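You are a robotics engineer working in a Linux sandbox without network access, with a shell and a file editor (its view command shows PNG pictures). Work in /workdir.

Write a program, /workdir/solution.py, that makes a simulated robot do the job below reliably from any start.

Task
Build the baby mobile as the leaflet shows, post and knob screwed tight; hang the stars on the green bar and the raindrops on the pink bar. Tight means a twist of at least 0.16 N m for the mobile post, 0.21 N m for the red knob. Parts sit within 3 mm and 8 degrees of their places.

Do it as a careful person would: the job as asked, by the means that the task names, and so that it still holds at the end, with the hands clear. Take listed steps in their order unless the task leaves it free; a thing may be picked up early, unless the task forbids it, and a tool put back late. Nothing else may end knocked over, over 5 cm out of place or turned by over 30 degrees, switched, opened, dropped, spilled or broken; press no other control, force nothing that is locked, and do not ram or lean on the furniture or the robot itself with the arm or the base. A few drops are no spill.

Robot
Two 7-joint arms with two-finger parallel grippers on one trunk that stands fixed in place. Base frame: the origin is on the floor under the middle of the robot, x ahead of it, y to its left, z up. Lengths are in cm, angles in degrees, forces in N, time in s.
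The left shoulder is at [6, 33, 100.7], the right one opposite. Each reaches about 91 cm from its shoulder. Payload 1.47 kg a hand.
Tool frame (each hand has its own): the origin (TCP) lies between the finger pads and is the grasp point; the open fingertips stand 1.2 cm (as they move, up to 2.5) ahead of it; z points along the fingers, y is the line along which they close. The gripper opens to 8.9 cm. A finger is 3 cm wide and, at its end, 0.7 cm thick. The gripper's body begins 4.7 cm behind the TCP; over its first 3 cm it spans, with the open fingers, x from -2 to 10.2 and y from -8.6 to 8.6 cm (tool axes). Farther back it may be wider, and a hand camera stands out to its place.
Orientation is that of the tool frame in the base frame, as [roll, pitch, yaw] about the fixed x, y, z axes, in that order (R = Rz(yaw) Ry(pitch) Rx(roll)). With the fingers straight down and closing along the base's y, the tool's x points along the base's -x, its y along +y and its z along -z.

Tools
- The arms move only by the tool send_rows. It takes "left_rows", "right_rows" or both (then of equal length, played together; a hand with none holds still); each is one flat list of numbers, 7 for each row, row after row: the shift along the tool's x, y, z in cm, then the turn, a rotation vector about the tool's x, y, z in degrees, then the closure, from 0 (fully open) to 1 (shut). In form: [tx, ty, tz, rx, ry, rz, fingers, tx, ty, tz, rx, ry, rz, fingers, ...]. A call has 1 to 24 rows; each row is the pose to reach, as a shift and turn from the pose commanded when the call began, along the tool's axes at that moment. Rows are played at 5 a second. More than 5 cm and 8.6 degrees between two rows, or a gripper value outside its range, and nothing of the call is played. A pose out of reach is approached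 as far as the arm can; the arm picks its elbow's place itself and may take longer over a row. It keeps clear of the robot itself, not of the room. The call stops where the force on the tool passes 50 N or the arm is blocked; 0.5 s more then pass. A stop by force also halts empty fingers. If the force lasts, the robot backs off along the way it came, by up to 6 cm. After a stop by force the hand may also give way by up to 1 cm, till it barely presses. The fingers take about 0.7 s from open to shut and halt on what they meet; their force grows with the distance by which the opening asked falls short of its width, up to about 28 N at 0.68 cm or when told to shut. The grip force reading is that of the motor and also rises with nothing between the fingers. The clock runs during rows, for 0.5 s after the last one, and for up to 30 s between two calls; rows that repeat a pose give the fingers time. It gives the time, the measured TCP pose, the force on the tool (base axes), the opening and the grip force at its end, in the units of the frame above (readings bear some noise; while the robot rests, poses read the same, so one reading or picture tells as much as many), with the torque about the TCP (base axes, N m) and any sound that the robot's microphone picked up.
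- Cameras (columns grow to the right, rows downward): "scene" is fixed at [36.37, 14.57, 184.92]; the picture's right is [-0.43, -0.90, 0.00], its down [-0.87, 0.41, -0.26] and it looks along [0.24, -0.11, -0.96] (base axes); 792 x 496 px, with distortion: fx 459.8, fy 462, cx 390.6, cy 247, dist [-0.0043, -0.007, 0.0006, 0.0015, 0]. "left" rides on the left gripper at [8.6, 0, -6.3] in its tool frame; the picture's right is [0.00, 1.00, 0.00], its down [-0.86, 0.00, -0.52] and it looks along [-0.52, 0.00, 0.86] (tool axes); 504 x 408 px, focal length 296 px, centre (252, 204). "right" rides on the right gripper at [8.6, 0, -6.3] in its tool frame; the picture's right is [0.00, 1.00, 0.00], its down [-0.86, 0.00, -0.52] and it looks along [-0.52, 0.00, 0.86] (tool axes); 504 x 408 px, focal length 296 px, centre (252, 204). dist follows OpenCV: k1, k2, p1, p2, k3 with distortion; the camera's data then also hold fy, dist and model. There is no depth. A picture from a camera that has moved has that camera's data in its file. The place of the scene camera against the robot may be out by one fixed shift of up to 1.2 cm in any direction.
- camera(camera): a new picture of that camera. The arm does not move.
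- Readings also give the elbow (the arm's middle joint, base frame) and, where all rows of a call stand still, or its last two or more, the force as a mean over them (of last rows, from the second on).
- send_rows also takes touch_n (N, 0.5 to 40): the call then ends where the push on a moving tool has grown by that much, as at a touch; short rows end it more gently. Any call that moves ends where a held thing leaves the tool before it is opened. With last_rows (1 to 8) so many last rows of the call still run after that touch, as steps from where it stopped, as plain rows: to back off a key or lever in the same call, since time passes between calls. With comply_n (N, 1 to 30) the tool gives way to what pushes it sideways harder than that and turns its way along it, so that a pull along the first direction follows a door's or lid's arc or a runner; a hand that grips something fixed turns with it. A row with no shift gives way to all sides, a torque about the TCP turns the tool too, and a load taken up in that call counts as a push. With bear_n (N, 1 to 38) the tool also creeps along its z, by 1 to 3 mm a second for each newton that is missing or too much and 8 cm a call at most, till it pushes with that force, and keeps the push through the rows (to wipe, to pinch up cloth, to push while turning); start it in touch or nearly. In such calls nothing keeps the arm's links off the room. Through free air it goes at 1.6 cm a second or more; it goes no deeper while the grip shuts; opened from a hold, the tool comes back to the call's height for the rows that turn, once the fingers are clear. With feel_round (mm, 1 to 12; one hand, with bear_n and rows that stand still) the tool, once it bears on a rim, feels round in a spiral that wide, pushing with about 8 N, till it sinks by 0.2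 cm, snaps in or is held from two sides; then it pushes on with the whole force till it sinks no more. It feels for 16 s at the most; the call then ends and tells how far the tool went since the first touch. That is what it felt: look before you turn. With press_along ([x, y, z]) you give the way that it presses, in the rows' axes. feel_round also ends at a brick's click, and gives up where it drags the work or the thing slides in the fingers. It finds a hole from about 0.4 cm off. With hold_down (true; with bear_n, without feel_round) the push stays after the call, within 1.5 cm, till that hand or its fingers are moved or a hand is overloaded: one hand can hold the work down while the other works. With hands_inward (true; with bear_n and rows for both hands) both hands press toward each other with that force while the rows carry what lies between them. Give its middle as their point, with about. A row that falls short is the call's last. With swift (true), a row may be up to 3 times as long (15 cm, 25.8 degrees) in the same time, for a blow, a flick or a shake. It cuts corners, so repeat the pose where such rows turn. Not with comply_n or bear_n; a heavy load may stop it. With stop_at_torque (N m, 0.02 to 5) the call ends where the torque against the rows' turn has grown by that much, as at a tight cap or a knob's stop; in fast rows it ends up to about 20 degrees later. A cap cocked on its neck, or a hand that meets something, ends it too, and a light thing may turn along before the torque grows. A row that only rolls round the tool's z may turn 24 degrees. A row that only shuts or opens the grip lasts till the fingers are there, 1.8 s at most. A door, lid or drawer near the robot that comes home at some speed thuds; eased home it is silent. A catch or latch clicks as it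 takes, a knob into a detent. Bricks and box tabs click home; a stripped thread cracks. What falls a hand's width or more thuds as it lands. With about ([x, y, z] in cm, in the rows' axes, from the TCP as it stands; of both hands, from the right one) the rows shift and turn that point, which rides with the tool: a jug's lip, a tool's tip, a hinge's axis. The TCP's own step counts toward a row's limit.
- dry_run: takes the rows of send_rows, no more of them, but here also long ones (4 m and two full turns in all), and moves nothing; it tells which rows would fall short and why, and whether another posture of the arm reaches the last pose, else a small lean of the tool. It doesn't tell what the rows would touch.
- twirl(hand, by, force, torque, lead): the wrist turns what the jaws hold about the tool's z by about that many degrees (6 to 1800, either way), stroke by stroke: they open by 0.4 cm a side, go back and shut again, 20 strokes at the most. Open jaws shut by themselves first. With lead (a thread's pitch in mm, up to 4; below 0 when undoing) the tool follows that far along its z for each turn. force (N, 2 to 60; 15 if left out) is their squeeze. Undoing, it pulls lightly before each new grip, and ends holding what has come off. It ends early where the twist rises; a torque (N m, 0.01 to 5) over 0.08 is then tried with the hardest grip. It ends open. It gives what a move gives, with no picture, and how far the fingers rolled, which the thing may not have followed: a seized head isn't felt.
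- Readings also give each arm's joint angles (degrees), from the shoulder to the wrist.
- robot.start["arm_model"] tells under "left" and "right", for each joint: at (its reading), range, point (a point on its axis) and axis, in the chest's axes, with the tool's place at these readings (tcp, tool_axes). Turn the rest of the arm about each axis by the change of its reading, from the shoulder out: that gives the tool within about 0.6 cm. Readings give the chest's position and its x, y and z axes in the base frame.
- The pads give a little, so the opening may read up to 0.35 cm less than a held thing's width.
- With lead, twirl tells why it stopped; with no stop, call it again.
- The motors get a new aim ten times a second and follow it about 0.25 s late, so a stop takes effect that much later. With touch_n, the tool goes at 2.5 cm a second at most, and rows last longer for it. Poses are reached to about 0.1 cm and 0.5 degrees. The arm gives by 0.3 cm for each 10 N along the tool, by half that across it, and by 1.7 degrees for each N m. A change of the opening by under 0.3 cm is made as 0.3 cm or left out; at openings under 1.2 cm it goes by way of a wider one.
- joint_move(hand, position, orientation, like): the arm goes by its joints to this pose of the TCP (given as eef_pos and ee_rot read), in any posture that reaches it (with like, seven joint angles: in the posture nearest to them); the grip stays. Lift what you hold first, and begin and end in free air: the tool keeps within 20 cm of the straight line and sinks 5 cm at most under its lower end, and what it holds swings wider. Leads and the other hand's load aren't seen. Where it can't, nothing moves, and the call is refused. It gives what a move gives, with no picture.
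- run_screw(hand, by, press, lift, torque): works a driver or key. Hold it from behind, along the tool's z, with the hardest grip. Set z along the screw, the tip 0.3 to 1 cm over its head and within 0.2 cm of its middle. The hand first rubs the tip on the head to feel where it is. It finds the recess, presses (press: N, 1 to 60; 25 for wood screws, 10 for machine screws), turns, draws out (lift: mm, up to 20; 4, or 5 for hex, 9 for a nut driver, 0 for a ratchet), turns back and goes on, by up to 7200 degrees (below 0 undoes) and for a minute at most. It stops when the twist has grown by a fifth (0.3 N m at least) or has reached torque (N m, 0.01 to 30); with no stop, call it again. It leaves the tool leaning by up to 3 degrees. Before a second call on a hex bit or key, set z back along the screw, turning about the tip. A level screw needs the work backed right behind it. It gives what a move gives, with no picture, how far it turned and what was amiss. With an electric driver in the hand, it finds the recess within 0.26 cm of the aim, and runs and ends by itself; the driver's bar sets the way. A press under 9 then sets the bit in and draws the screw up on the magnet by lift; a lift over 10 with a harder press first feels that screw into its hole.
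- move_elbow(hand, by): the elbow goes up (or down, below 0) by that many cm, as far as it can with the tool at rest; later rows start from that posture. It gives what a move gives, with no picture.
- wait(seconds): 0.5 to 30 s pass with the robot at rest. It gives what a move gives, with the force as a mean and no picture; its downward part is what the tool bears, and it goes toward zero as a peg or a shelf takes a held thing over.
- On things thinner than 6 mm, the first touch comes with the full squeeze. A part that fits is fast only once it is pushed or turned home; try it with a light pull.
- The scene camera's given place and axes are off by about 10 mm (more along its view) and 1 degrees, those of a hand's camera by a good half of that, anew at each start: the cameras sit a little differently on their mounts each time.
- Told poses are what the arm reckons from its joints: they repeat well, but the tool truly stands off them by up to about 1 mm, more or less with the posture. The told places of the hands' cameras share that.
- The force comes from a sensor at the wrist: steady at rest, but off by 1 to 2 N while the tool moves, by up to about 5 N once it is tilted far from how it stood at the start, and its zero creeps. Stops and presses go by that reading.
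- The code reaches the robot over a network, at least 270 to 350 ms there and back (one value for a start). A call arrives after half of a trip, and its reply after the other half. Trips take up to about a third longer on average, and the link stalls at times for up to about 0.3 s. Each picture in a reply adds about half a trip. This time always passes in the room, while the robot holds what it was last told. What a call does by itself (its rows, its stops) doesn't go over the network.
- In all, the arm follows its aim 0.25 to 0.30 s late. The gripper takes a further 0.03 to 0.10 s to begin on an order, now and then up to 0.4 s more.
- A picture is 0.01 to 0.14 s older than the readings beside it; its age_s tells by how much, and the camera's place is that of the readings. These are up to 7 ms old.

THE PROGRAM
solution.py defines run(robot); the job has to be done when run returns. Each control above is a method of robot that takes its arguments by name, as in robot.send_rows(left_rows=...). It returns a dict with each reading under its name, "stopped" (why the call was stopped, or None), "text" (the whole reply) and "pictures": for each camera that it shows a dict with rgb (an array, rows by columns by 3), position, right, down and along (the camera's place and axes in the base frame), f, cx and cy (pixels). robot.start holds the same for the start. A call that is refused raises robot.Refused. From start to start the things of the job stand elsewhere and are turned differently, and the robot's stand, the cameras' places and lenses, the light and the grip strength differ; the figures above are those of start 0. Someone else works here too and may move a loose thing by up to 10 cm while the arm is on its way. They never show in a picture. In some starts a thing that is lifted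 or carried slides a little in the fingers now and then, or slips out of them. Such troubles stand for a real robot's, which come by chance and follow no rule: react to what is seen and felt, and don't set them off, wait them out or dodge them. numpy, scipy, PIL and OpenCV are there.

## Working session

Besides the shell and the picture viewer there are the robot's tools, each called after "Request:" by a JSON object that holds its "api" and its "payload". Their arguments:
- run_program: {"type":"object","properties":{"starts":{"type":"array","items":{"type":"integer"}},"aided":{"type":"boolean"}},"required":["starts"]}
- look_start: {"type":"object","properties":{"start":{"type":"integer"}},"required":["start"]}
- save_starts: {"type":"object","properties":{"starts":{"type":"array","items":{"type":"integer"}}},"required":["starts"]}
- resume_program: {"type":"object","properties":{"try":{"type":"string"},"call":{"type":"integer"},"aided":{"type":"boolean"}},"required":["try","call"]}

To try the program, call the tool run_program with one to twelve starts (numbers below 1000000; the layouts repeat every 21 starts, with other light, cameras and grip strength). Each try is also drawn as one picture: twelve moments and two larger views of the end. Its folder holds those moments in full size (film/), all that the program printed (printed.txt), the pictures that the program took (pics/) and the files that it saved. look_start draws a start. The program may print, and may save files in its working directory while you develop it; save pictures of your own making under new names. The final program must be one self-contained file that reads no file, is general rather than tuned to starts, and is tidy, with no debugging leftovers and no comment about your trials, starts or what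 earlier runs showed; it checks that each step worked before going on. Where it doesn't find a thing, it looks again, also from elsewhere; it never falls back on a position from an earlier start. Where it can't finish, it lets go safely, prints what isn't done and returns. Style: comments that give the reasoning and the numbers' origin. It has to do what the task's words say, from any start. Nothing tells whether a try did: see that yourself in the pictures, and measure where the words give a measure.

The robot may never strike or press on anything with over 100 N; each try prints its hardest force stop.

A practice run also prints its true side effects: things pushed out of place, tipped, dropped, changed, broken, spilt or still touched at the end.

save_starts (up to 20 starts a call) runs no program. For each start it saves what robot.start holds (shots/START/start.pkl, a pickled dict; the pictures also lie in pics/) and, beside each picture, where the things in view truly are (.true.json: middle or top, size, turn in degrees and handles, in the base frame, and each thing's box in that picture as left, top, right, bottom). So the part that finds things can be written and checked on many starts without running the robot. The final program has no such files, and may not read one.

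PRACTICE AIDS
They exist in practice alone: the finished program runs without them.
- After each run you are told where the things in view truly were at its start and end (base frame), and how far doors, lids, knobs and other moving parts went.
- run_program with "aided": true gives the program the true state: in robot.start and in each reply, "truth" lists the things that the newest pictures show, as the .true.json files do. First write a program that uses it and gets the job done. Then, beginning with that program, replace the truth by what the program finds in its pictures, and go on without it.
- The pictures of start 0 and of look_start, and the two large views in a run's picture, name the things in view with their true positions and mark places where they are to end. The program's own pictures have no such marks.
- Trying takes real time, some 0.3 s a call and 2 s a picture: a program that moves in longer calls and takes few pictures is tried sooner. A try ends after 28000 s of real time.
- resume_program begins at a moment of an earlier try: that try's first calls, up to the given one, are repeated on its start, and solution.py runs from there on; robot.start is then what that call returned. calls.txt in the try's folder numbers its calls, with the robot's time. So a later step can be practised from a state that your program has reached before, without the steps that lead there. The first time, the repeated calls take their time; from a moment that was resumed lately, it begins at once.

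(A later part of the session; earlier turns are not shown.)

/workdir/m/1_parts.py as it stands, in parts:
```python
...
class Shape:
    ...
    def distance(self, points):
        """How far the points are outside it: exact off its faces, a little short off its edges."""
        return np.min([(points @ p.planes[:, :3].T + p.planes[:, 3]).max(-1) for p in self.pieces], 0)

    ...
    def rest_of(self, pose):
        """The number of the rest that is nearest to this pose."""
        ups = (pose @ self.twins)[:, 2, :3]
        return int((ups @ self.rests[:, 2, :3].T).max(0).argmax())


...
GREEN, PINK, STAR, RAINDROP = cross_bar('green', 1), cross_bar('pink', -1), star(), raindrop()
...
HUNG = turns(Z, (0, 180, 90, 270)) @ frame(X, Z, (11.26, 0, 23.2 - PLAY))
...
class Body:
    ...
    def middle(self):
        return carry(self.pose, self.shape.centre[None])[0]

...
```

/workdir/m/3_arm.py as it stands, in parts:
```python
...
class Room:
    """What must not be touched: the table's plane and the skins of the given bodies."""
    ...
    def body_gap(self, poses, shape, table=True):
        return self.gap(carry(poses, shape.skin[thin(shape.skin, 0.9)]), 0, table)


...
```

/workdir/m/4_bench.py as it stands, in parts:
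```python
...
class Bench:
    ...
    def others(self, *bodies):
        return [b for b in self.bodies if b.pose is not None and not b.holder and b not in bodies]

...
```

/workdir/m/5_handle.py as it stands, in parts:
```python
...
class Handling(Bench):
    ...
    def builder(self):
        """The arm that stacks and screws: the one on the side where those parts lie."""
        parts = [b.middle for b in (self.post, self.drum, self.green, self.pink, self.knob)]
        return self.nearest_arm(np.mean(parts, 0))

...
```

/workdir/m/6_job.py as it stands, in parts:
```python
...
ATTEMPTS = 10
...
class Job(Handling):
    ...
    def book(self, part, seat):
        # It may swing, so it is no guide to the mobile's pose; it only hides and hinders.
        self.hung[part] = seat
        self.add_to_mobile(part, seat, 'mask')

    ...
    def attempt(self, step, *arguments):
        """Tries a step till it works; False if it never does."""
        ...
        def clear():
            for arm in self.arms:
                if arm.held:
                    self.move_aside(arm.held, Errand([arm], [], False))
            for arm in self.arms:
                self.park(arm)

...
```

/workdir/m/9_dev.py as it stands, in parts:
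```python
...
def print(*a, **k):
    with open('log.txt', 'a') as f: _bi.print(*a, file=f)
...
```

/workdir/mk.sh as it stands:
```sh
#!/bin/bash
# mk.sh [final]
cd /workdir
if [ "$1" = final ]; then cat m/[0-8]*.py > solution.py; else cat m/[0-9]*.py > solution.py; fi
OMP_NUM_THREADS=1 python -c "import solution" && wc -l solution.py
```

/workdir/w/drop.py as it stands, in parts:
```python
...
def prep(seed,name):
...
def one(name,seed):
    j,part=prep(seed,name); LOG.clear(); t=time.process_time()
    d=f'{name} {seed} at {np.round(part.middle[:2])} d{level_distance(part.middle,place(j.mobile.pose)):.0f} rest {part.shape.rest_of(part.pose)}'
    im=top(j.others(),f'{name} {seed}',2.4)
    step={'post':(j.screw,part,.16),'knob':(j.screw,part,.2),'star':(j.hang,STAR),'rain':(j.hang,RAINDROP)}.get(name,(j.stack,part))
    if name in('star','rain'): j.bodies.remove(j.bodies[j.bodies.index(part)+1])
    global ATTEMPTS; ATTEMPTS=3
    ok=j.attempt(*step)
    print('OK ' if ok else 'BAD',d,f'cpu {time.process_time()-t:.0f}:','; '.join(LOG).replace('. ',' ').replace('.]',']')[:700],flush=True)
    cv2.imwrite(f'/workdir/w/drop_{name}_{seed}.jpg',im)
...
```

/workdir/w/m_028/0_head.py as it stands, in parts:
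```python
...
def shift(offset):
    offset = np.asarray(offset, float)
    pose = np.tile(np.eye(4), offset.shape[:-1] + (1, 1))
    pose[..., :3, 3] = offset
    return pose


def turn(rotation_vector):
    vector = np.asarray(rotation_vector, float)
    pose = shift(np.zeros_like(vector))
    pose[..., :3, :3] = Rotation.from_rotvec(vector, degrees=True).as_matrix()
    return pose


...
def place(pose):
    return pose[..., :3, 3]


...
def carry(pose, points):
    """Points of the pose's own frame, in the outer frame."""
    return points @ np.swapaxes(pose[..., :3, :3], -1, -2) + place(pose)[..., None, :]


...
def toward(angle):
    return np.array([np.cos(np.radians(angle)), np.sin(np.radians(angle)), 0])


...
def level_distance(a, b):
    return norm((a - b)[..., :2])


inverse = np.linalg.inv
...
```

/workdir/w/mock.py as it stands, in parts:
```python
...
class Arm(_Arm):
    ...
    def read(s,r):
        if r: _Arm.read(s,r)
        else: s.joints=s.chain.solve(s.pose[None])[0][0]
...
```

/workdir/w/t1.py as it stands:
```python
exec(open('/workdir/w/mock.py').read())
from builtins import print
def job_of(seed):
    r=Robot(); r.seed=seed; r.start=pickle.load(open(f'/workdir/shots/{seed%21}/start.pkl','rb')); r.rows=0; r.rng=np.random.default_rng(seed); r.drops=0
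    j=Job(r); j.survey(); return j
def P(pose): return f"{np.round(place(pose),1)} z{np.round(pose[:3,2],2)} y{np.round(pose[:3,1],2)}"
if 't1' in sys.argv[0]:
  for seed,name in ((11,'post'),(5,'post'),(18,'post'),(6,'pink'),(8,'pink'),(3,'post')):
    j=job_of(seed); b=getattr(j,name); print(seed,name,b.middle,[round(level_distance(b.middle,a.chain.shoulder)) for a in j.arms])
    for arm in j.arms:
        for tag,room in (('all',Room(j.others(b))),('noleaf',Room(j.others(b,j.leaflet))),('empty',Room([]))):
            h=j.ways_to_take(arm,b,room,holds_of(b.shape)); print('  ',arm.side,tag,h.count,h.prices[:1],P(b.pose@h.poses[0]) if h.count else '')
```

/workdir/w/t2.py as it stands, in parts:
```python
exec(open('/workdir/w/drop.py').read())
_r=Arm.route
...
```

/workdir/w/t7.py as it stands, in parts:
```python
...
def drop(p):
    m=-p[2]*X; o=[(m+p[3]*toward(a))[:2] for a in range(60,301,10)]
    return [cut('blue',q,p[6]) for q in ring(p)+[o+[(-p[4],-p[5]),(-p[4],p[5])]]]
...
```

```bash
cd /workdir; grep -n "turn_mobile" -A9 runs/028_start*/log.txt | grep -v believe | cut -c1-210 | grep -E "turn_mobile|mobile \[|TROUBLE" | head -90
```

```text
runs/028_start100/log.txt:289:[578 980s] turn_mobile 30.00
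runs/028_start100/log.txt-290-[585 1000s]   mobile [60.2   3.13 74.07] [  0.    0.  117.4] err [0.   0.03 0.02] tyaw -136.0 ttilt 0
runs/028_start100/log.txt-292-[601 1029s]   mobile [60.11  3.28 74.04] [ 0.   0.  89.9] err [ 0.01  0.08 -0.01] tyaw -163.0 ttilt 0
runs/028_start100/log.txt:309:[639 1090s] turn_mobile 180.00
runs/028_start100/log.txt-310-[651 1112s]   mobile [60.18  3.23 74.1 ] [ 0.   0.  89.9] err [0.08 0.03 0.05] tyaw -163.0 ttilt 0
runs/028_start100/log.txt-312-[667 1140s]   mobile [60.5   3.82 74.01] [  0.    0.  -81.6] err [ 0.    0.02 -0.04] tyaw 26.0 ttilt 0
runs/028_start100/log.txt:330:[709 1210s] turn_mobile 90.00
runs/028_start100/log.txt-331-[720 1242s]   mobile [60.51  3.8  74.07] [  0.    0.  -81.4] err [ 0.01 -0.    0.02] tyaw 26.0 ttilt 0
runs/028_start100/log.txt:335:[736 1269s] TROUBLE the mobile is not where it was < sight_mobile < turn_mobile < hang
runs/028_start100/log.txt:342:[737 1275s] turn_mobile 30.00
runs/028_start100/log.txt-343-[747 1298s]   mobile [60.56  3.79 74.02] [   0.     0.  -134.3] err [-0.04  0.09 -0.03] tyaw -23.0 ttilt 0
runs/028_start100/log.txt-346-[763 1325s]   mobile [60.5   3.83 73.94] [   0.     0.  -170.7] err [-0.1   0.03 -0.11] tyaw -59.0 ttilt 0
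runs/028_start100/log.txt:364:[802 1391s] turn_mobile 180.00
runs/028_start100/log.txt-365-[814 1423s]   mobile [60.57  3.83 73.97] [   0.    0. -171.] err [-0.03  0.03 -0.08] tyaw -59.0 ttilt 0
runs/028_start100/log.txt-368-[830 1450s]   mobile [61.25  4.36 74.03] [ 0.   0.  23.1] err [ 0.05  0.16 -0.02] tyaw 135.0 ttilt 0
runs/028_start85/log.txt:287:[588 1015s] turn_mobile 60.00
runs/028_start85/log.txt-288-[597 1039s]   mobile [59.32  4.34 74.12] [  0.    0.  170.8] err [0.02 0.04 0.07] tyaw -4.0 ttilt 0
runs/028_start85/log.txt-290-[613 1066s]   mobile [59.4   4.48 74.07] [  0.   0. 115.] err [ 0.1  -0.02  0.02] tyaw -60.0 ttilt 0
runs/028_start85/log.txt:307:[653 1132s] turn_mobile 210.00
runs/028_start85/log.txt-308-[665 1158s]   mobile [59.38  4.47 74.06] [  0.    0.  114.9] err [ 0.08 -0.03  0.01] tyaw -60.0 ttilt 0
runs/028_start85/log.txt-310-[681 1185s]   mobile [59.34  4.36 74.06] [  0.    0.  -95.1] err [0.04 0.06 0.01] tyaw 90.0 ttilt 0
runs/028_start85/log.txt:327:[717 1245s] turn_mobile 90.00
runs/028_start85/log.txt-328-[728 1275s]   mobile [59.29  4.29 74.04] [  0.   0. -95.] err [-0.01 -0.01 -0.01] tyaw 90.0 ttilt 0
runs/028_start85/log.txt-330-[744 1302s]   mobile [59.27  4.21 74.05] [  0.    0.  174.8] err [-0.03  0.11  0.  ] tyaw 0.0 ttilt 0
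runs/028_start85/log.txt:347:[784 1365s] turn_mobile 180.00
runs/028_start85/log.txt-348-[795 1393s]   mobile [59.31  4.12 74.07] [  0.    0.  174.8] err [0.01 0.02 0.02] tyaw 0.0 ttilt 0
runs/028_start85/log.txt-350-[811 1419s]   mobile [59.1   4.05 74.05] [ 0.   0.  -2.8] err [ 0.   -0.05  0.  ] tyaw -178.0 ttilt 0
runs/028_start87/log.txt:336:[699 1234s] turn_mobile 60.00
runs/028_start87/log.txt-337-[708 1264s]   mobile [56.92 -1.47 74.07] [  0.    0.  -19.7] err [0.02 0.03 0.02] tyaw 177.0 ttilt 0
runs/028_start87/log.txt-339-[724 1293s]   mobile [56.88 -1.55 73.99] [  0.    0.  -79.4] err [-0.02 -0.05 -0.06] tyaw 118.0 ttilt 0
runs/028_start87/log.txt:355:[761 1355s] turn_mobile 180.00
runs/028_start87/log.txt-356-[772 1382s]   mobile [56.91 -1.59 74.06] [  0.    0.  -79.4] err [ 0.01 -0.09  0.01] tyaw 118.0 ttilt 0
runs/028_start87/log.txt-358-[788 1409s]   mobile [57.04 -1.74 74.05] [  0.   0. 103.] err [0.04 0.16 0.  ] tyaw -60.0 ttilt 0
runs/028_start87/log.txt:376:[827 1475s] turn_mobile 90.00
runs/028_start87/log.txt-377-[838 1518s]   mobile [56.99 -1.81 74.1 ] [  0.    0.  102.6] err [-0.01  0.09  0.05] tyaw -60.0 ttilt 0
runs/028_start87/log.txt-379-[854 1546s]   mobile [56.98 -1.83 74.08] [0.  0.  7.6] err [-0.02 -0.03  0.03] tyaw -156.0 ttilt 0
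runs/028_start87/log.txt:396:[894 1613s] turn_mobile 180.00
runs/028_start87/log.txt-397-[905 1644s]   mobile [57.04 -1.83 74.06] [0.  0.  7.4] err [ 0.04 -0.03  0.01] tyaw -156.0 ttilt 0
runs/028_start87/log.txt-399-[921 1672s]   mobile [57.   -1.96 73.97] [   0.     0.  -172.3] err [-0.   -0.06 -0.08] tyaw 24.0 ttilt 0
runs/028_start90/log.txt:297:[626 1109s] turn_mobile 180.00
runs/028_start90/log.txt-298-[638 1132s]   mobile [62.14  9.09 74.07] [  0.    0.  -93.3] err [-0.06 -0.01  0.02] tyaw -20.0 ttilt 0
runs/028_start90/log.txt-300-[654 1159s]   mobile [61.97  8.88 74.03] [ 0.   0.  86.7] err [-0.03 -0.02 -0.02] tyaw 160.0 ttilt 0
runs/028_start90/log.txt:341:[726 1311s] turn_mobile 90.00
runs/028_start90/log.txt-342-[737 1343s]   mobile [61.96  8.85 74.06] [ 0.   0.  86.8] err [-0.04 -0.05  0.01] tyaw 160.0 ttilt 0
runs/028_start90/log.txt-344-[753 1371s]   mobile [62.    8.81 74.04] [ 0.   0.  -3.2] err [ 0.    0.01 -0.01] tyaw 70.0 ttilt 0
runs/028_start90/log.txt:362:[799 1451s] turn_mobile 180.00
runs/028_start90/log.txt-363-[813 1480s]   mobile [62.04  8.77 74.08] [ 0.   0.  -3.3] err [ 0.04 -0.03  0.03] tyaw 70.0 ttilt 0
runs/028_start90/log.txt-365-[829 1507s]   mobile [61.89  8.68 74.04] [  0.    0.  177.4] err [-0.01 -0.02 -0.01] tyaw -109.0 ttilt 0
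runs/028_start92/log.txt:379:[820 1481s] turn_mobile 60.00
runs/028_start92/log.txt-380-[830 1506s]   mobile [58.05 -0.18 74.12] [ 0.   0.  -8.8] err [ 0.05 -0.08  0.07] tyaw 178.0 ttilt 0
runs/028_start92/log.txt-382-[846 1535s]   mobile [58.08 -0.33 74.07] [  0.    0.  -69.2] err [-0.02 -0.03  0.02] tyaw 117.0 ttilt 0
runs/028_start92/log.txt:399:[886 1604s] turn_mobile 180.00
runs/028_start92/log.txt-400-[898 1631s]   mobile [58.1  -0.37 74.08] [  0.    0.  -69.2] err [-0.   -0.07  0.03] tyaw 117.0 ttilt 0
runs/028_start92/log.txt-402-[914 1660s]   mobile [58.01 -0.36 74.07] [  0.    0.  110.9] err [0.11 0.14 0.02] tyaw -63.0 ttilt 0
runs/028_start92/log.txt:421:[953 1736s] turn_mobile 90.00
runs/028_start92/log.txt-422-[965 1770s]   mobile [57.97 -0.41 74.11] [  0.    0.  110.7] err [0.07 0.09 0.06] tyaw -63.0 ttilt 0
runs/028_start92/log.txt-424-[981 1798s]   mobile [57.94 -0.37 74.04] [ 0.   0.  20.2] err [ 0.04  0.03 -0.01] tyaw -153.0 ttilt 0
runs/028_start92/log.txt-429-[998 1830s] TROUBLE the raindrop slipped out of the fingers < send < play < line < take < fetch < hang
runs/028_start92/log.txt:454:[1046 1919s] turn_mobile 180.00
runs/028_start92/log.txt-455-[1059 1948s]   mobile [57.96 -0.42 74.06] [ 0.   0.  20.1] err [ 0.06 -0.02  0.01] tyaw -153.0 ttilt 0
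runs/028_start92/log.txt-457-[1075 1977s]   mobile [57.91 -0.52 73.97] [   0.     0.  -159.9] err [ 0.01 -0.02 -0.08] tyaw 27.0 ttilt 0
runs/028_start93/log.txt:320:[648 1185s] turn_mobile 180.00
runs/028_start93/log.txt-321-[660 1212s]   mobile [60.63  4.77 73.98] [  0.    0.  106.8] err [-0.07 -0.03 -0.07] tyaw 142.0 ttilt 0
runs/028_start93/log.txt-323-[676 1241s]   mobile [60.64  4.51 73.95] [  0.    0.  -74.8] err [ 0.04  0.11 -0.1 ] tyaw -39.0 ttilt 0
runs/028_start93/log.txt:365:[756 1426s] turn_mobile 90.00
runs/028_start93/log.txt-366-[768 1460s]   mobile [60.56  4.42 73.99] [  0.    0.  -75.2] err [-0.04  0.02 -0.06] tyaw -39.0 ttilt 0
runs/028_start93/log.txt-368-[784 1488s]   mobile [60.57  4.49 73.91] [   0.     0.  -160.4] err [-0.03  0.09 -0.14] tyaw -124.0 ttilt 0
runs/028_start93/log.txt:385:[822 1552s] turn_mobile 255.34
runs/028_start93/log.txt-386-[835 1579s]   mobile [60.62  4.4  74.  ] [   0.     0.  -160.4] err [ 0.02  0.   -0.05] tyaw -124.0 ttilt 0
runs/028_start93/log.txt-389-[851 1606s]   mobile [59.4   5.35 73.95] [  0.   0. -62.] err [-0.    0.15 -0.1 ] tyaw -26.0 ttilt 0
runs/028_start93/log.txt:409:[905 1748s] turn_mobile 60.00
runs/028_start93/log.txt-410-[917 1771s]   mobile [59.39  5.32 74.  ] [  0.    0.  -61.9] err [-0.01  0.12 -0.05] tyaw -26.0 ttilt 0
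runs/028_start93/log.txt-412-[933 1799s]   mobile [59.49  5.53 73.93] [   0.     0.  -116.3] err [ 0.09  0.03 -0.12] tyaw -80.0 ttilt 0
runs/028_start94/log.txt:317:[620 1062s] turn_mobile 150.00
runs/028_start94/log.txt-318-[631 1083s]   mobile [56.27 33.31 73.99] [  0.    0.  -29.8] err [-0.03  0.01 -0.06] tyaw -165.0 ttilt 0
runs/028_start94/log.txt-321-[647 1109s]   mobile [56.81 32.92 74.01] [   0.     0.  -167.4] err [ 0.01  0.12 -0.04] tyaw 57.0 ttilt 0
runs/028_start94/log.txt:375:[754 1341s] turn_mobile 180.00
runs/028_start94/log.txt-376-[764 1359s]   mobile [56.82 32.92 74.03] [   0.     0.  -167.4] err [ 0.02  0.12 -0.02] tyaw 57.0 ttilt 0
runs/028_start94/log.txt-378-[780 1385s]   mobile [56.81 32.85 73.94] [ 0.  0. 17.] err [ 0.01  0.05 -0.11] tyaw -118.0 ttilt 0
runs/028_start97/log.txt:293:[618 1050s] turn_mobile 30.00
runs/028_start97/log.txt-294-[627 1071s]   mobile [55.98 -1.19 74.15] [  0.    0.  -37.3] err [-0.02 -0.09  0.1 ] tyaw 70.0 ttilt 0
runs/028_start97/log.txt-296-[643 1098s]   mobile [55.94 -1.19 74.11] [  0.    0.  -65.6] err [-0.16  0.01  0.06] tyaw 41.0 ttilt 0
runs/028_start97/log.txt:313:[683 1160s] turn_mobile 180.00
runs/028_start97/log.txt-314-[696 1185s]   mobile [55.98 -1.19 74.12] [  0.    0.  -65.5] err [-0.12  0.01  0.07] tyaw 41.0 ttilt 0
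runs/028_start97/log.txt-316-[712 1213s]   mobile [55.98 -1.24 74.09] [  0.    0.  114.3] err [0.08 0.06 0.04] tyaw -139.0 ttilt 0
runs/028_start97/log.txt:334:[751 1278s] turn_mobile 90.00
runs/028_start97/log.txt-335-[763 1311s]   mobile [55.92 -1.31 74.14] [  0.   0. 114.] err [ 0.02 -0.01  0.09] tyaw -139.0 ttilt 0
runs/028_start97/log.txt-337-[777 1337s]   mobile [55.89 -1.38 74.09] [ 0.   0.  25.1] err [-0.01 -0.08  0.04] tyaw 132.0 ttilt 0
runs/028_start97/log.txt:354:[816 1399s] turn_mobile 180.00
runs/028_start97/log.txt-355-[829 1427s]   mobile [55.9  -1.39 74.1 ] [ 0.   0.  25.2] err [ 0.   -0.09  0.05] tyaw 132.0 ttilt 0
```

```bash
cd /workdir; echo '{"views":1,"resume":["/workdir/runs/028_start101/state_417.pkl","/workdir/runs/028_start99/state_580.pkl","/workdir/runs/028_start93/state_572.pkl"]}' > w/cfg.json; ./mk.sh; w/C 028_start99 | tail -12; w/C 028_start93 | tail -12; w/C 028_start101 | head -14
```

```text
2372 solution.py
372 7 stack pink bar t 691 [('371', '691.2', 'wait'), ('372', '691.6', 'camera')]
404 8 screw knob 0.21 t 744 [('403', '744.3', 'wait'), ('404', '744.7', 'camera')]
580 9 hang t 1020 [('579', '1019.6', 'wait'), ('580', '1020.0', 'camera')]
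601 9 hang t 1074 [('601', '1074.2', 'send_rows')]
605 9 hang t 1079 [('605', '1078.6', 'send_rows')]
632 9 hang t 1148 [('632', '1148.5', 'send_rows')]
635 9 hang t 1164 [('635', '1163.9', 'send_rows')]
644 9 hang t 1196 [('644', '1196.1', 'send_rows')]
659 9 hang t 1242 [('659', '1241.8', 'send_rows')]
662 9 hang t 1257 [('662', '1257.3', 'send_rows')]
665 9 hang t 1274 [('665', '1273.8', 'send_rows')]
677 9 hang t 1314 [('677', '1314.4', 'send_rows')]
596 9 hang t 1069 [('596', '1068.9', 'send_rows')]
636 10 hang t 1160 [('635', '1159.6', 'wait'), ('636', '1159.9', 'camera')]
693 10 hang t 1275 [('693', '1275.3', 'send_rows')]
696 10 hang t 1283 [('696', '1283.0', 'send_rows')]
736 11 hang t 1375 [('735', '1375.4', 'wait'), ('736', '1375.7', 'camera')]
822 12 hang t 1552 [('821', '1551.9', 'wait'), ('822', '1552.3', 'camera')]
905 12 hang t 1748 [('905', '1747.5', 'send_rows')]
956 12 hang t 1847 [('956', '1847.4', 'send_rows')]
975 12 hang t 1899 [('975', '1899.4', 'send_rows')]
979 12 hang t 1906 [('979', '1905.9', 'send_rows')]
983 12 hang t 1913 [('983', '1912.8', 'send_rows')]
1030 13 review t 2013 [('1029', '2012.8', 'wait'), ('1030', '2013.2', 'camera')]
0 0 survey t 0 []
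51 1 find_rest t 101 [('50', '101.2', 'wait'), ('51', '101.6', 'camera')]
51 2 place_foot t 101 [('50', '101.2', 'wait'), ('51', '101.6', 'camera')]
51 3 make_room t 101 [('50', '101.2', 'wait'), ('51', '101.6', 'camera')]
51 4 screw post 0.16 t 101 [('50', '101.2', 'wait'), ('51', '101.6', 'camera')]
255 5 stack drum t 474 [('254', '474.5', 'wait'), ('255', '474.9', 'camera')]
289 6 stack green bar t 538 [('287', '537.1', 'send_rows'), ('288', '538.5', 'wait'), ('289', '538.9', 'camera')]
322 7 stack pink bar t 593 [('321', '593.4', 'wait'), ('322', '593.8', 'camera')]
370 8 screw knob 0.21 t 678 [('369', '678.4', 'wait'), ('370', '678.8', 'camera')]
417 8 screw knob 0.21 t 758 [('417', '757.5', 'send_rows')]
661 8 screw knob 0.21 t 1129 [('661', '1129.4', 'send_rows')]
885 8 screw knob 0.21 t 1484 [('885', '1483.5', 'send_rows')]
1099 8 screw knob 0.21 t 1813 [('1099', '1813.2', 'send_rows')]
1313 8 screw knob 0.21 t 2140 [('1313', '2140.4', 'send_rows')]
```

Request:
{"api": "resume_program", "payload": {"try": "028_start101", "call": 417, "aided": true}}

```text
start 101: the program ran to its end; ended at 2353 s after 791 calls; force stops 0; side effects: none; picture: runs/030_start101/film.png
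truly, at the start (base frame, cm): mobile foot middle [61.4, 5.4, 75.9], turned 139.0 degrees; mobile drum middle [67.3, 29.1, 75.5], turned 143.0 degrees; green cross bar middle [53.0, 33.4, 74.8], turned -87.0 degrees; pink cross bar middle [58.7, 34.2, 74.8], turned -95.0 degrees; wooden star middle [59.3, -11.0, 74.8], turned -80.0 degrees; wooden star middle [77.2, -26.5, 74.8], turned -109.0 degrees; wooden raindrop middle [63.0, -26.8, 74.8], turned -130.0 degrees; wooden raindrop middle [70.7, -13.8, 74.8], turned -87.0 degrees; mobile post middle [79.8, -7.7, 75.6], turned -106.0 degrees; red knob middle [81.4, 32.0, 75.4], turned 67.0 degrees
truly, at the end (base frame, cm): mobile foot middle [61.7, 4.8, 75.9], turned -71.0 degrees; mobile drum middle [61.7, 4.9, 94.9], turned -93.0 degrees; green cross bar middle [61.7, 4.9, 97.2], turned 125.0 degrees; pink cross bar middle [61.7, 4.9, 97.2], turned 34.0 degrees; wooden star middle [55.2, 14.2, 93.9], turned -145.0 degrees; wooden star middle [68.2, -4.3, 93.9], turned 35.0 degrees; wooden raindrop middle [71.0, 11.2, 93.4], turned 124.0 degrees; wooden raindrop middle [52.4, -1.5, 93.4], turned -55.0 degrees; mobile post middle [61.7, 4.8, 87.8], turned -23.0 degrees; red knob middle [61.7, 4.8, 99.4], turned 83.0 degrees
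```

Request:
{"api": "resume_program", "payload": {"try": "028_start99", "call": 580, "aided": true}}

```text
start 99: the program ran to its end; ended at 1625 s after 312 calls; force stops 0; side effects: none; picture: runs/031_start99/film.png
truly, at the start (base frame, cm): mobile foot middle [68.9, 4.7, 75.9], turned -166.0 degrees; mobile drum middle [85.0, -1.2, 75.5], turned -41.0 degrees; green cross bar middle [53.6, 30.7, 74.8], turned -81.0 degrees; pink cross bar middle [77.1, 16.7, 74.8], turned 0.0 degrees; wooden star middle [58.9, -10.1, 74.8], turned -90.0 degrees; wooden star middle [80.3, -25.4, 74.8], turned -108.0 degrees; wooden raindrop middle [55.5, -18.5, 74.8], turned -75.0 degrees; wooden raindrop middle [71.4, -13.7, 74.8], turned -71.0 degrees; mobile post middle [78.9, 30.9, 75.6], turned 46.0 degrees; red knob middle [50.3, 4.6, 75.4], turned 79.0 degrees
truly, at the end (base frame, cm): mobile foot middle [62.5, 6.2, 75.9], turned -144.0 degrees; mobile drum middle [62.6, 6.1, 94.9], turned -106.0 degrees; green cross bar middle [62.5, 6.2, 97.2], turned -5.0 degrees; pink cross bar middle [62.6, 6.2, 97.2], turned 84.0 degrees; wooden star middle [73.3, 5.1, 93.9], turned 85.0 degrees; wooden star middle [51.4, 7.1, 93.9], turned -95.0 degrees; wooden raindrop middle [63.6, 17.4, 93.4], turned 174.0 degrees; wooden raindrop middle [61.5, -5.1, 93.4], turned 174.0 degrees; mobile post middle [62.5, 6.2, 87.8], turned -149.0 degrees; red knob middle [62.5, 6.2, 99.4], turned -174.0 degrees
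```

```bash
cd /workdir; ls runs | tail -5; grep -E "STEP|TROUBLE|move_aside|set_down|turn_by|END|Trying|Done|Not done" runs/030_start101/log.txt | cut -c1-200; echo; grep -E "STEP|TROUBLE|move_aside|set_down|turn_by|END|Trying|Done|Not done" runs/031_start99/log.txt | cut -c1-200
```

```text
028_start97
028_start99
029_start101
030_start101
031_start99
Done: looking round.
Done: finding the parts.
Done: placing the foot.
Done: making room.
Done: screwing the post tight.
Done: stacking the drum.
Done: stacking the green bar.
Done: stacking the pink bar.
[417 758s] === STEP 8 screw knob 0.21
[428 779s] move_aside knob 
[444 813s] set_down left 
[445 818s] TROUBLE the knob slipped out of the fingers < send < play < travel < go < set_down < move_aside < fetch < start_thread < screw
Trying again, since the knob slipped out of the fingers.
[447 822s] === STEP 8 screw knob 0.21
[457 842s] move_aside knob 
[461 858s] TROUBLE the knob cannot be taken as planned < take < move_aside < fetch < start_thread < screw
Trying again, since the knob cannot be taken as planned.
[462 862s] === STEP 8 screw knob 0.21
Done: screwing the knob tight.
[656 1182s] === STEP 9 hang 
[676 1228s] turn_by_knob 60.00
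[721 1320s] TROUBLE the star slipped out of the fingers < send < play < line < take < fetch < hang
Trying again, since the star slipped out of the fingers.
[723 1325s] === STEP 9 hang 
Done: hanging the first star.
[770 1415s] === STEP 10 hang 
[770 1415s] turn_by_knob 90.00
[797 1465s] turn_by_knob 90.20
Done: hanging the second star.
[864 1580s] === STEP 11 hang 
[881 1621s] turn_by_knob 90.00
Done: hanging the first raindrop.
[949 1750s] === STEP 12 hang 
[949 1750s] turn_by_knob 90.00
[974 1801s] turn_by_knob 89.36
[1029 1900s] TROUBLE the raindrop slipped out of the fingers < send < play < line < settle < hang
Trying again, since the raindrop slipped out of the fingers.
[1031 1904s] === STEP 12 hang 
[1039 1922s] turn_by_knob 48.57
[1067 1980s] move_aside raindrop 
[1067 1980s] TROUBLE the raindrop is out of reach < free < move_aside < fetch < hang
Trying again, since the raindrop is out of reach.
[1068 1995s] === STEP 12 hang 
[1090 2044s] move_aside raindrop 
[1090 2044s] TROUBLE the raindrop is out of reach < free < move_aside < fetch < hang
Trying again, since the raindrop is out of reach.
[1091 2062s] === STEP 12 hang 
[1091 2062s] move_aside raindrop 
[1091 2062s] TROUBLE the raindrop is out of reach < free < move_aside < fetch < hang
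Trying again, since the raindrop is out of reach.
[1092 2079s] === STEP 12 hang 
[1092 2079s] move_aside raindrop 
[1092 2079s] TROUBLE the raindrop is out of reach < free < move_aside < fetch < hang
Trying again, since the raindrop is out of reach.
[1093 2092s] === STEP 12 hang 
[1115 2138s] move_aside raindrop 
[1135 2197s] move_aside raindrop 
[1155 2239s] set_down left 
Done: hanging the second raindrop.
[1204 2343s] === STEP 13 review 
Done: the last check.
[1208 2353s] END cpu 213

Done: looking round.
Done: finding the parts.
Done: placing the foot.
Done: making room.
Done: screwing the post tight.
Done: stacking the drum.
Done: stacking the green bar.
Done: stacking the pink bar.
Done: screwing the knob tight.
[580 1020s] === STEP 9 hang 
[580 1020s] turn_by_knob 60.00
Done: hanging the first star.
[644 1137s] === STEP 10 hang 
[644 1137s] turn_by_knob 90.00
[671 1186s] turn_by_knob 87.48
Done: hanging the second star.
[743 1310s] === STEP 11 hang 
[743 1310s] turn_by_knob 90.00
[797 1421s] TROUBLE the right arm did not arrive: stopped in row 5 (right hand): the held thing left the tool; the commanded pose is now the measured one < play < travel < go < bring < hang
Trying again, since the right arm did not arrive: stopped in row 5 (right hand): the held thing left the tool; the commanded pose is now the measured one.
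[798 1424s] === STEP 11 hang 
Done: hanging the first raindrop.
[849 1537s] === STEP 12 hang 
Done: hanging the second raindrop.
[890 1618s] === STEP 13 review 
Done: the last check.
[892 1625s] END cpu 77
```

```bash
cd /workdir; W=210 w/L 030_start101 1000 1160; echo; W=210 w/L 031_start99 780 850
```

```text
[1005] raindrop 0.95 n 165 [73.7 -13.83 74.77] [0. -0.2 2.9] err [0.03 -0.18 -0.04] ty -87.0 tt 90
[1008] raindrop 0.98 n 341 [73.66 -13.83 74.77] [0. -0.6 2.9] err [-0.01 -0.18 -0.06] ty -87.0 tt 90
[1014] grip right True 3.57/3.6 27.7 [73.63 -13.81 76.75] [-179.8 -0.4 3.] F [-0.1 -0.1 0.2]
[1019] raindrop 0.87 n 107 [-0.19 0. 2.1] [179.8 -0.4 -0.] held err [-0.3 -0.09 -0.18] ty -87.0 tt 90
[1019] in hand [0.01 0. 1.98] [180. 0.2 0.] first [-0.14 -0. 2.04] [179.9 -0.1 -0.2] err [-0.09 -0.08 -0.09] ty -87.0 tt 90
[1019] fetched right goal tool [60.17 -8.22 97.25] [180. -89.8 83.] in hand [0.01 0. 1.98] [180. 0.2 0.]
[1019] bring right 
[1028] raindrop 0.88 n 109 [-0.17 -0.01 2.09] [180. -0.1 -0.3] held err [0.07 0.02 -0.24] ty -7.0 tt 1
[1028] in hand [0.01 0. 1.98] [180. 0.2 0.] first [-0.14 -0. 2.04] [179.9 -0.1 -0.2] err [0.06 -0.07 -0.06] ty -7.0 tt 1
[1028] mobile [61.87 4.63 73.98] [0. 0. -7.5] err [-0.03 -0.17 -0.07] ty -23.0 tt 0
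[1029] SOUND [heard: thud]
[1029] TROUBLE the raindrop slipped out of the fingers < send < play < line < settle < hang
[1031] === STEP 12 hang 
[1031] find raindrop
[1039] raindrop 0.96 n 271 [67.93 -3.52 74.81] [-0. -0.1 21.] err [-0.05 -0.09 0.] ty -69.0 tt 90
[1039] choose raindrop [65.15 -4.59 74.8] 48.57394170615535
[1039] turn_by_knob 48.57
[1051] mobile [61.84 4.87 74.14] [0. 0. -7.3] err [-0.06 0.07 0.09] ty -23.0 tt 0
[1060] grip left True 3.09/3.2 28.0 [61.87 4.79 101.47] [-179.8 -0.2 -2.5] F [-0.5 0.3 -0.5]
[1067] foot 0.89 n 484 [61.7 4.82 74.08] [-0.2 -0.1 -55.2] err [0.01 0.02 0.03] ty -71.0 tt 0
[1067] mobile [61.74 4.93 74.04] [0. 0. -55.2] err [0.04 0.13 -0.01] ty -71.0 tt 0
[1067] move_aside raindrop 
[1067] TROUBLE the raindrop is out of reach < free < move_aside < fetch < hang
[1068] TEXT send_rows [left hand out of reach, approached as far as the arm can: row 11 (row 11: the arm is stretched; short by 0.6 cm and 0.0 degrees)]
[1068] === STEP 12 hang 
[1068] find foot
[1079] foot 0.90 n 795 [61.7 4.86 74.07] [-0. -0.1 -55.2] err [-0. 0.06 0.02] ty -71.0 tt 0
[1079] find raindrop
[1090] raindrop 0.89 n 230 [67.97 -3.47 74.81] [-0. -0.1 20.8] err [-0.01 -0.02 -0.] ty -69.0 tt 90
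[1090] choose raindrop [65.19 -4.52 74.8] 0
[1090] move_aside raindrop 
[1090] TROUBLE the raindrop is out of reach < free < move_aside < fetch < hang
[1091] === STEP 12 hang 
[1091] choose raindrop [65.19 -4.52 74.8] 0
[1091] move_aside raindrop 
[1091] TROUBLE the raindrop is out of reach < free < move_aside < fetch < hang
[1092] TEXT send_rows [right hand out of reach, approached as far as the arm can: row 7 (row 7: the arm is stretched; short by 0.6 cm and 0.0 degrees)]
[1092] === STEP 12 hang 
[1092] choose raindrop [65.19 -4.52 74.8] 0
[1092] move_aside raindrop 
[1092] TROUBLE the raindrop is out of reach < free < move_aside < fetch < hang
[1093] TEXT send_rows [right hand out of reach, approached as far as the arm can: row 2 (row 2: the arm is stretched; short by 0.6 cm and 0.0 degrees)]
[1093] === STEP 12 hang 
[1093] find foot
[1103] foot 0.88 n 762 [61.74 4.86 74.07] [0. -0.1 -55.2] err [0.04 0.06 0.02] ty -71.0 tt 0
[1103] find raindrop
[1115] raindrop 0.91 n 229 [67.99 -3.51 74.84] [-0. -0.2 20.9] err [0.01 -0.07 0.03] ty -69.0 tt 90
[1115] choose raindrop [65.21 -4.57 74.83] 0
[1115] move_aside raindrop 
[1115] push raindrop right 
[1119] raindrop 0.96 n 124 [67.94 -3.52 74.75] [0.1 -0.1 21.5] err [-0.03 -0.11 -0.05] ty -69.0 tt 90
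[1126] find raindrop
[1135] raindrop 0.95 n 277 [72.62 -3.38 74.81] [-0. 0. 25.2] err [0.03 -0.15 0.01] ty -65.0 tt 90
[1135] move_aside raindrop 
[1135] take left raindrop 
[1143] raindrop 0.91 n 128 [72.66 -3.18 74.79] [-0. 0.1 25.2] err [0.06 0.05 -0.01] ty -65.0 tt 90
[1146] raindrop 0.95 n 290 [72.58 -3.24 74.84] [-0.1 0.1 25.2] err [-0.01 -0.01 0.04] ty -65.0 tt 90
[1152] grip left True 4.56/4.6 28.4 [66.28 -6.78 76.78] [179.5 -60.1 40.5] F [0.4 0.5 3.2]
[1155] set_down left 
[1155] slow route 16
[1160] raindrop 0.94 n 157 [1.75 1.37 7.18] [158. -55. 26.] held err [0.01 0.06 -0.16] ty -180.0 tt 90
[1160] in hand [1.85 1.41 7.12] [155.7 -57. 28.3] first [1.8 1.38 7.09] [156.4 -56.4 27.3] err [-0. 0.05 0.07] ty -180.0 tt 90

[781] raindrop 0.97 n 396 [74.16 -12.72 74.81] [0.1 -0.5 18.7] err [-0.06 0.02 -0.01] ty -71.0 tt 90
[787] grip right True 4.60/4.6 27.2 [68.92 -14.55 76.56] [-179.8 -0.4 3.7] F [0.4 0. -0.2]
[792] raindrop 0.86 n 158 [5.26 -1.43 1.84] [-178.8 -0.2 -15.3] held err [-0.13 0.03 -0.02] ty -71.0 tt 90
[792] in hand [5.33 -1.41 1.79] [180. 0. -15.] first [5.28 -1.42 1.77] [-179.5 0.4 -15.1] err [-0.07 0.02 0.02] ty -71.0 tt 90
[792] fetched right goal tool [61.22 -6.83 91.65] [-90.1 -75. -5.5] in hand [5.33 -1.41 1.79] [180. 0. -15.]
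[792] bring right 
[797] SOUND [heard: thud, thud]
[797] send {} stopped in row 5 (right hand): the held thing left [63.6 -11.55 89.55] [-90.4 -75.4 -5.] F [0. -0.6 -0.8] T [0.15 -0.02 -0.01] h=-1.42
[797] TROUBLE the right arm did not arrive: stopped in row 5 (right hand): the held thing left the tool < play < travel < go < bring < hang
[798] === STEP 11 hang 
[798] find raindrop
[807] raindrop 0.92 n 272 [66.24 -19.7 75.1] [-0. -0.5 -50.3] err [0.04 -0.01 0.27] ty 40.0 tt 90
[807] choose raindrop [55.55 -18.42 75.1] 0
[807] slow choose_ornament 15
[807] take left raindrop 
[814] raindrop 0.95 n 190 [58.29 -17.79 74.79] [0.1 -0.3 14.6] err [-0.09 -0.04 -0.02] ty -75.0 tt 90
[817] raindrop 0.96 n 383 [58.29 -17.81 74.78] [0.1 -0.6 14.6] err [-0.09 -0.06 -0.05] ty -75.0 tt 90
[823] grip left True 4.60/4.6 28.0 [53.04 -19.25 76.84] [-180. -1.1 29.4] F [0.5 0.7 0.2]
[828] raindrop 0.90 n 174 [5.24 1.34 2.2] [178.8 0.2 14.] held err [-0.16 -0.06 -0.08] ty -75.0 tt 90
[828] in hand [5.24 1.41 2.16] [179.9 -0.5 15.] first [5.26 1.34 2.16] [179.1 0. 14.] err [-0.15 -0.07 -0.] ty -75.0 tt 90
[828] fetched left goal tool [63.82 19.47 91.76] [88.1 -75. -3.6] in hand [5.24 1.41 2.16] [179.9 -0.5 15.]
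[828] bring left 
[836] raindrop 0.92 n 173 [5.61 1.36 2.32] [179. -0.9 14.1] held err [-0.06 -0.15 -0.12] ty 174.0 tt 1
[836] in hand [5.59 1.43 2.33] [179.7 -1.4 15.1] first [5.26 1.34 2.16] [179.1 0. 14.] err [-0.08 -0.13 -0.12] ty 174.0 tt 1
[836] mobile [62.53 6.05 73.92] [0. 0. -5.5] err [0.03 -0.15 -0.13] ty -144.0 tt 0
[842] mobile [62.54 6.15 73.93] [0. 0. -5.6] err [0.04 -0.05 -0.12] ty -144.0 tt 0
[849] misfit raindrop [-0.22 -0.05 0.07] [-1.1 -0.6 1.6] err [0.04 -0.14 0.03] ty 174.0 tt 2
[849] === STEP 12 hang 
[849] choose raindrop [64.34 -17.41 75.07] 0
[849] slow choose_ornament 11
[849] take right raindrop 
```

View /workdir/runs/030_start101/film.png

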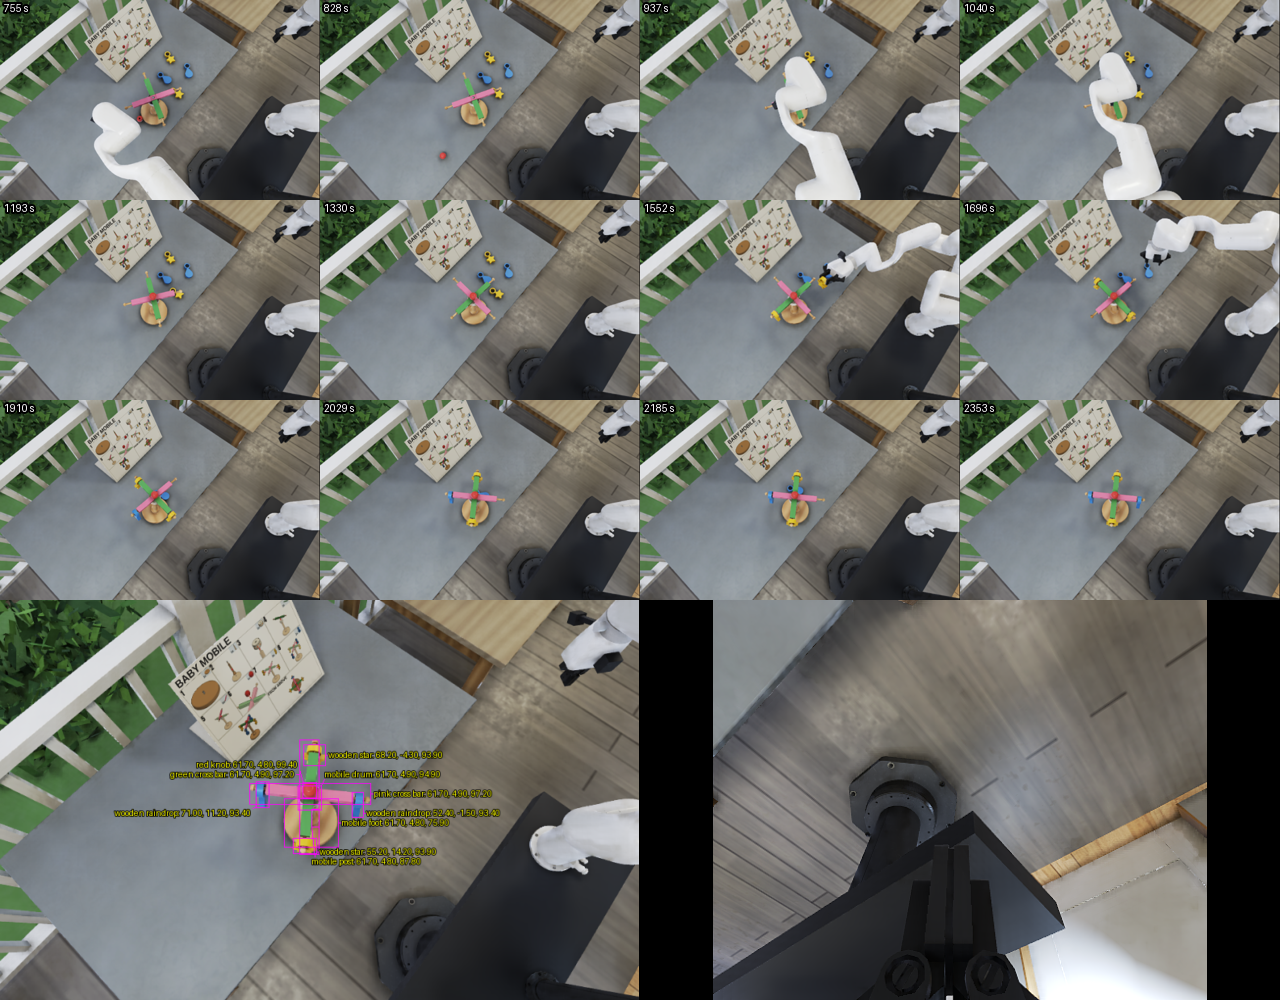

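```bash
cd /workdir; export OMP_NUM_THREADS=1; (timeout 570 python w/drop.py star 0 22 > w/drop_old_star.txt 2>&1 &); timeout 570 python w/drop.py rain 22 44 > w/drop_old_rain.txt 2>&1; cat w/drop_old_star.txt w/drop_old_rain.txt | grep -E "^(OK|BAD)" | cut -c1-220
```

```text
OK  star 0 at [ 59. -13.] d15 rest 0 cpu 7: turn 120
OK  star 1 at [ 60. -11.] d15 rest 0 cpu 6: turn 90
OK  star 2 at [63. 11.] d12 rest 0 cpu 5: 
OK  star 3 at [59.  9.] d12 rest 0 cpu 6: turn 120
OK  star 4 at [67. -3.] d12 rest 0 cpu 4: turn 60
OK  star 5 at [ 57. -14.] d18 rest 0 cpu 6: 
OK  star 6 at [ 64. -12.] d16 rest 0 cpu 5: turn 90
OK  star 7 at [ 56. -24.] d27 rest 0 cpu 7: turn 120
OK  star 8 at [ 63. -28.] d23 rest 0 cpu 4: 
OK  star 9 at [72. -4.] d15 rest 0 cpu 10: turn 98; aside star r [55 32] 0
OK  star 10 at [58. 21.] d12 rest 0 cpu 19: turn 30
OK  star 11 at [65. -9.] d12 rest 0 cpu 10: aside star r [ 60 -45] 0
OK  star 12 at [ 67. -10.] d20 rest 0 cpu 6: 
OK  star 13 at [ 63. -24.] d21 rest 0 cpu 4: 
OK  star 14 at [67. -4.] d11 rest 0 cpu 6: 
OK  star 15 at [73.  0.] d14 rest 0 cpu 2: 
OK  star 16 at [57. -8.] d14 rest 0 cpu 9: turn 120
OK  star 17 at [68. -2.] d11 rest 0 cpu 5: 
OK  star 18 at [ 61. -12.] d16 rest 0 cpu 5: turn 30
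OK  star 19 at [ 61. -13.] d19 rest 0 cpu 4: turn 60
OK  star 20 at [76.  1.] d17 rest 0 cpu 5: 
OK  star 21 at [ 63. -14.] d16 rest 0 cpu 4: 
OK  rain 22 at [67. 16.] d14 rest 0 cpu 7: turn 150
OK  rain 23 at [ 67. -14.] d17 rest 0 cpu 5: turn 30
OK  rain 24 at [ 60. -14.] d13 rest 0 cpu 10: turn 120
OK  rain 25 at [66. -7.] d11 rest 0 cpu 9: turn 30
OK  rain 26 at [74.  3.] d15 rest 0 cpu 3: 
OK  rain 27 at [65. -7.] d12 rest 0 cpu 7: turn 90
OK  rain 28 at [ 54. -31.] d34 rest 0 cpu 11: turn 120
OK  rain 29 at [ 55. -17.] d11 rest 0 cpu 8: 
OK  rain 30 at [50. -2.] d12 rest 0 cpu 11: turn 90
OK  rain 31 at [68. 47.] d18 rest 0 cpu 6: turn 120
OK  rain 32 at [ 66. -14.] d16 rest 0 cpu 9: turn 60
OK  rain 33 at [66. -5.] d15 rest 0 cpu 21: 
OK  rain 34 at [ 59. -38.] d33 rest 0 cpu 4: 
OK  rain 35 at [ 53. -14.] d13 rest 0 cpu 9: turn 120
OK  rain 36 at [70. -1.] d13 rest 0 cpu 6: turn 90
OK  rain 37 at [57. -8.] d14 rest 0 cpu 7: turn 60
OK  rain 38 at [70. -3.] d13 rest 0 cpu 6: turn 30
OK  rain 39 at [72.  1.] d13 rest 0 cpu 9: turn 30
OK  rain 40 at [ 60. -19.] d24 rest 0 cpu 5: turn 90
OK  rain 41 at [ 58. -12.] d16 rest 0 cpu 17: 
OK  rain 42 at [ 65. -14.] d18 rest 0 cpu 4: turn 90
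OK  rain 43 at [54. 15.] d12 rest 0 cpu 11: turn 60
```

```bash
cd /workdir; export OMP_NUM_THREADS=1; cp -r m w/m_031; cat > w/last.py <<'EOF'
# last ornament dropped near the foot: python w/last.py from to
exec(open('/workdir/w/drop.py').read())
def last(seed):
    j,_=prep(seed,'rain'); rng=j.robot.rng
    for b,seat in zip(j.bodies[2:5],[HUNG[0],HUNG[1],HUNG[2]]):
        assert b.shape in (STAR,RAINDROP),b.name
    a,b,c,part=[x for x in j.bodies if x.shape in (STAR,RAINDROP)]
    j.book(a,HUNG[0]); j.book(b,HUNG[1]); j.book(c,HUNG[2])
    side=-j.builder.outward
    for k in range(200):
        p=place(j.mobile.pose)+toward(side*90+rng.uniform(-70,70))*rng.uniform(9,13)
        pose=shift(p)@turn(rng.uniform(0,360)*Z)@RAINDROP.rests[int(seed%5==0)]
        if Room(j.others(part)).body_gap(pose[None],RAINDROP,False)[0]>0.1 and j.mobile.shape.distance(carry(inverse(j.mobile.pose),carry(pose,RAINDROP.corners))).min()>0: break
    part.pose=pose; LOG.clear(); t=time.process_time()
    d=f'{seed} at {np.round(part.middle[:2])} d{level_distance(part.middle,place(j.mobile.pose)):.0f} rest {part.shape.rest_of(part.pose)}'
    global ATTEMPTS; ATTEMPTS=3
    ok=j.attempt(j.hang,RAINDROP)
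    print('OK ' if ok else 'BAD',d,f'cpu {time.process_time()-t:.0f}:','; '.join(LOG).replace('. ',' ').replace('.]',']')[:500],flush=True)
for s in range(int(sys.argv[1]),int(sys.argv[2])): last(s)
EOF
(timeout 570 python w/last.py 0 21 > w/last_old_a.txt 2>&1 &); timeout 570 python w/last.py 21 42 > w/last_old_b.txt 2>&1; sleep 20; cat w/last_old_?.txt | grep -vE "^Trying" | cut -c1-260
```

```text
BAD 0 at [66. -3.] d9 rest 1 cpu 45: turn 135; turn 135;   TROUBLE hang the raindrop is out of reach ['fetch', 'move_aside', 'free'];   TROUBLE hang the raindrop is out of reach ['fetch', 'move_aside', 'free'];   !follow left [ 58.6   2.3 116.2] [ 28  35   4  
OK  1 at [57. -7.] d11 rest 0 cpu 11: turn 90; turn 90
OK  2 at [67. -7.] d12 rest 0 cpu 7: turn 90
OK  3 at [ 53. -14.] d12 rest 0 cpu 9: 
OK  4 at [ 47. -11.] d12 rest 0 cpu 15: turn 90; turn 90
OK  5 at [51. -6.] d13 rest 1 cpu 7: turn 120
OK  6 at [49. -4.] d12 rest 0 cpu 21: 
OK  7 at [67. -6.] d12 rest 0 cpu 7: turn 120; turn 120
OK  8 at [ 44. -15.] d11 rest 0 cpu 13: turn 60
OK  9 at [61. -7.] d11 rest 0 cpu 10: 
OK  10 at [60. 24.] d10 rest 1 cpu 82: push raindrop [60 24];   TROUBLE hang the left arm has no free way ['fetch', 'move_aside', 'set_down', 'set_down', 'go', 'travel'];   slow hang 53; aside raindrop l [40 62] 1;   slow hang 29
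OK  11 at [46. -8.] d13 rest 0 cpu 11: turn 120; turn 120
OK  12 at [61. -3.] d13 rest 0 cpu 11: turn 90
OK  13 at [ 41. -10.] d13 rest 0 cpu 22: turn 150
OK  14 at [ 63. -12.] d13 rest 0 cpu 8: turn 135; turn 135
OK  15 at [70.  1.] d11 rest 1 cpu 7: turn 60
OK  16 at [55. -4.] d10 rest 0 cpu 12: turn 30
OK  17 at [59. -5.] d11 rest 0 cpu 9: turn 60
OK  18 at [61. -6.] d11 rest 0 cpu 8: turn 120
OK  19 at [63. -6.] d12 rest 0 cpu 23: 
OK  20 at [55. -8.] d13 rest 1 cpu 11: 
OK  21 at [57. -9.] d12 rest 0 cpu 10: turn 135; turn 135
OK  22 at [68. -2.] d11 rest 0 cpu 17: turn 94; turn 94; aside raindrop r [62 30] 0
OK  23 at [49. -9.] d13 rest 0 cpu 9: turn 120; turn 120
OK  24 at [ 54. -15.] d13 rest 0 cpu 28:   slow hang 28
OK  25 at [ 58. -12.] d11 rest 1 cpu 10: turn 105; turn 105
OK  26 at [57. -8.] d12 rest 0 cpu 10: turn 90; turn 90
OK  27 at [52. -4.] d10 rest 0 cpu 11: 
OK  28 at [54. -8.] d12 rest 0 cpu 12: 
OK  29 at [ 53. -20.] d13 rest 0 cpu 9: 
OK  30 at [59. -5.] d10 rest 1 cpu 89: turn 140; aside raindrop l [65 32] 1; aside raindrop l [65 32] 1; aside raindrop l [65 32] 1; aside raindrop l [65 32] 1; aside raindrop l [65 32] 1; aside raindrop l [65 32] 1; aside raindrop l [65 32] 1; aside raindrop 
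OK  31 at [51. 23.] d11 rest 0 cpu 21: turn 90
OK  32 at [49. -7.] d10 rest 0 cpu 11: 
OK  33 at [54.  0.] d12 rest 0 cpu 10: 
OK  34 at [ 50. -17.] d11 rest 0 cpu 9: 
BAD 35 at [67. -7.] d13 rest 1 cpu 43: turn 90; turn 90;   TROUBLE hang the raindrop is out of reach ['fetch', 'move_aside', 'free'];   TROUBLE hang the raindrop is out of reach ['fetch', 'move_aside', 'free'];   !follow left [ 55.7  -1.5 116.2] [ 34  33   1  
OK  36 at [50.  4.] d12 rest 0 cpu 8: turn 90
OK  37 at [69. -4.] d13 rest 0 cpu 6: turn 105; turn 105
OK  38 at [50. -0.] d12 rest 0 cpu 14: 
OK  39 at [57. -7.] d12 rest 0 cpu 9: turn 90; turn 90
OK  40 at [69. -4.] d13 rest 1 cpu 45: push raindrop [69 -4]; push raindrop [64 -5]; aside raindrop l [65 32] 1;   slow hang 45
OK  41 at [66. -7.] d12 rest 0 cpu 8: 
```

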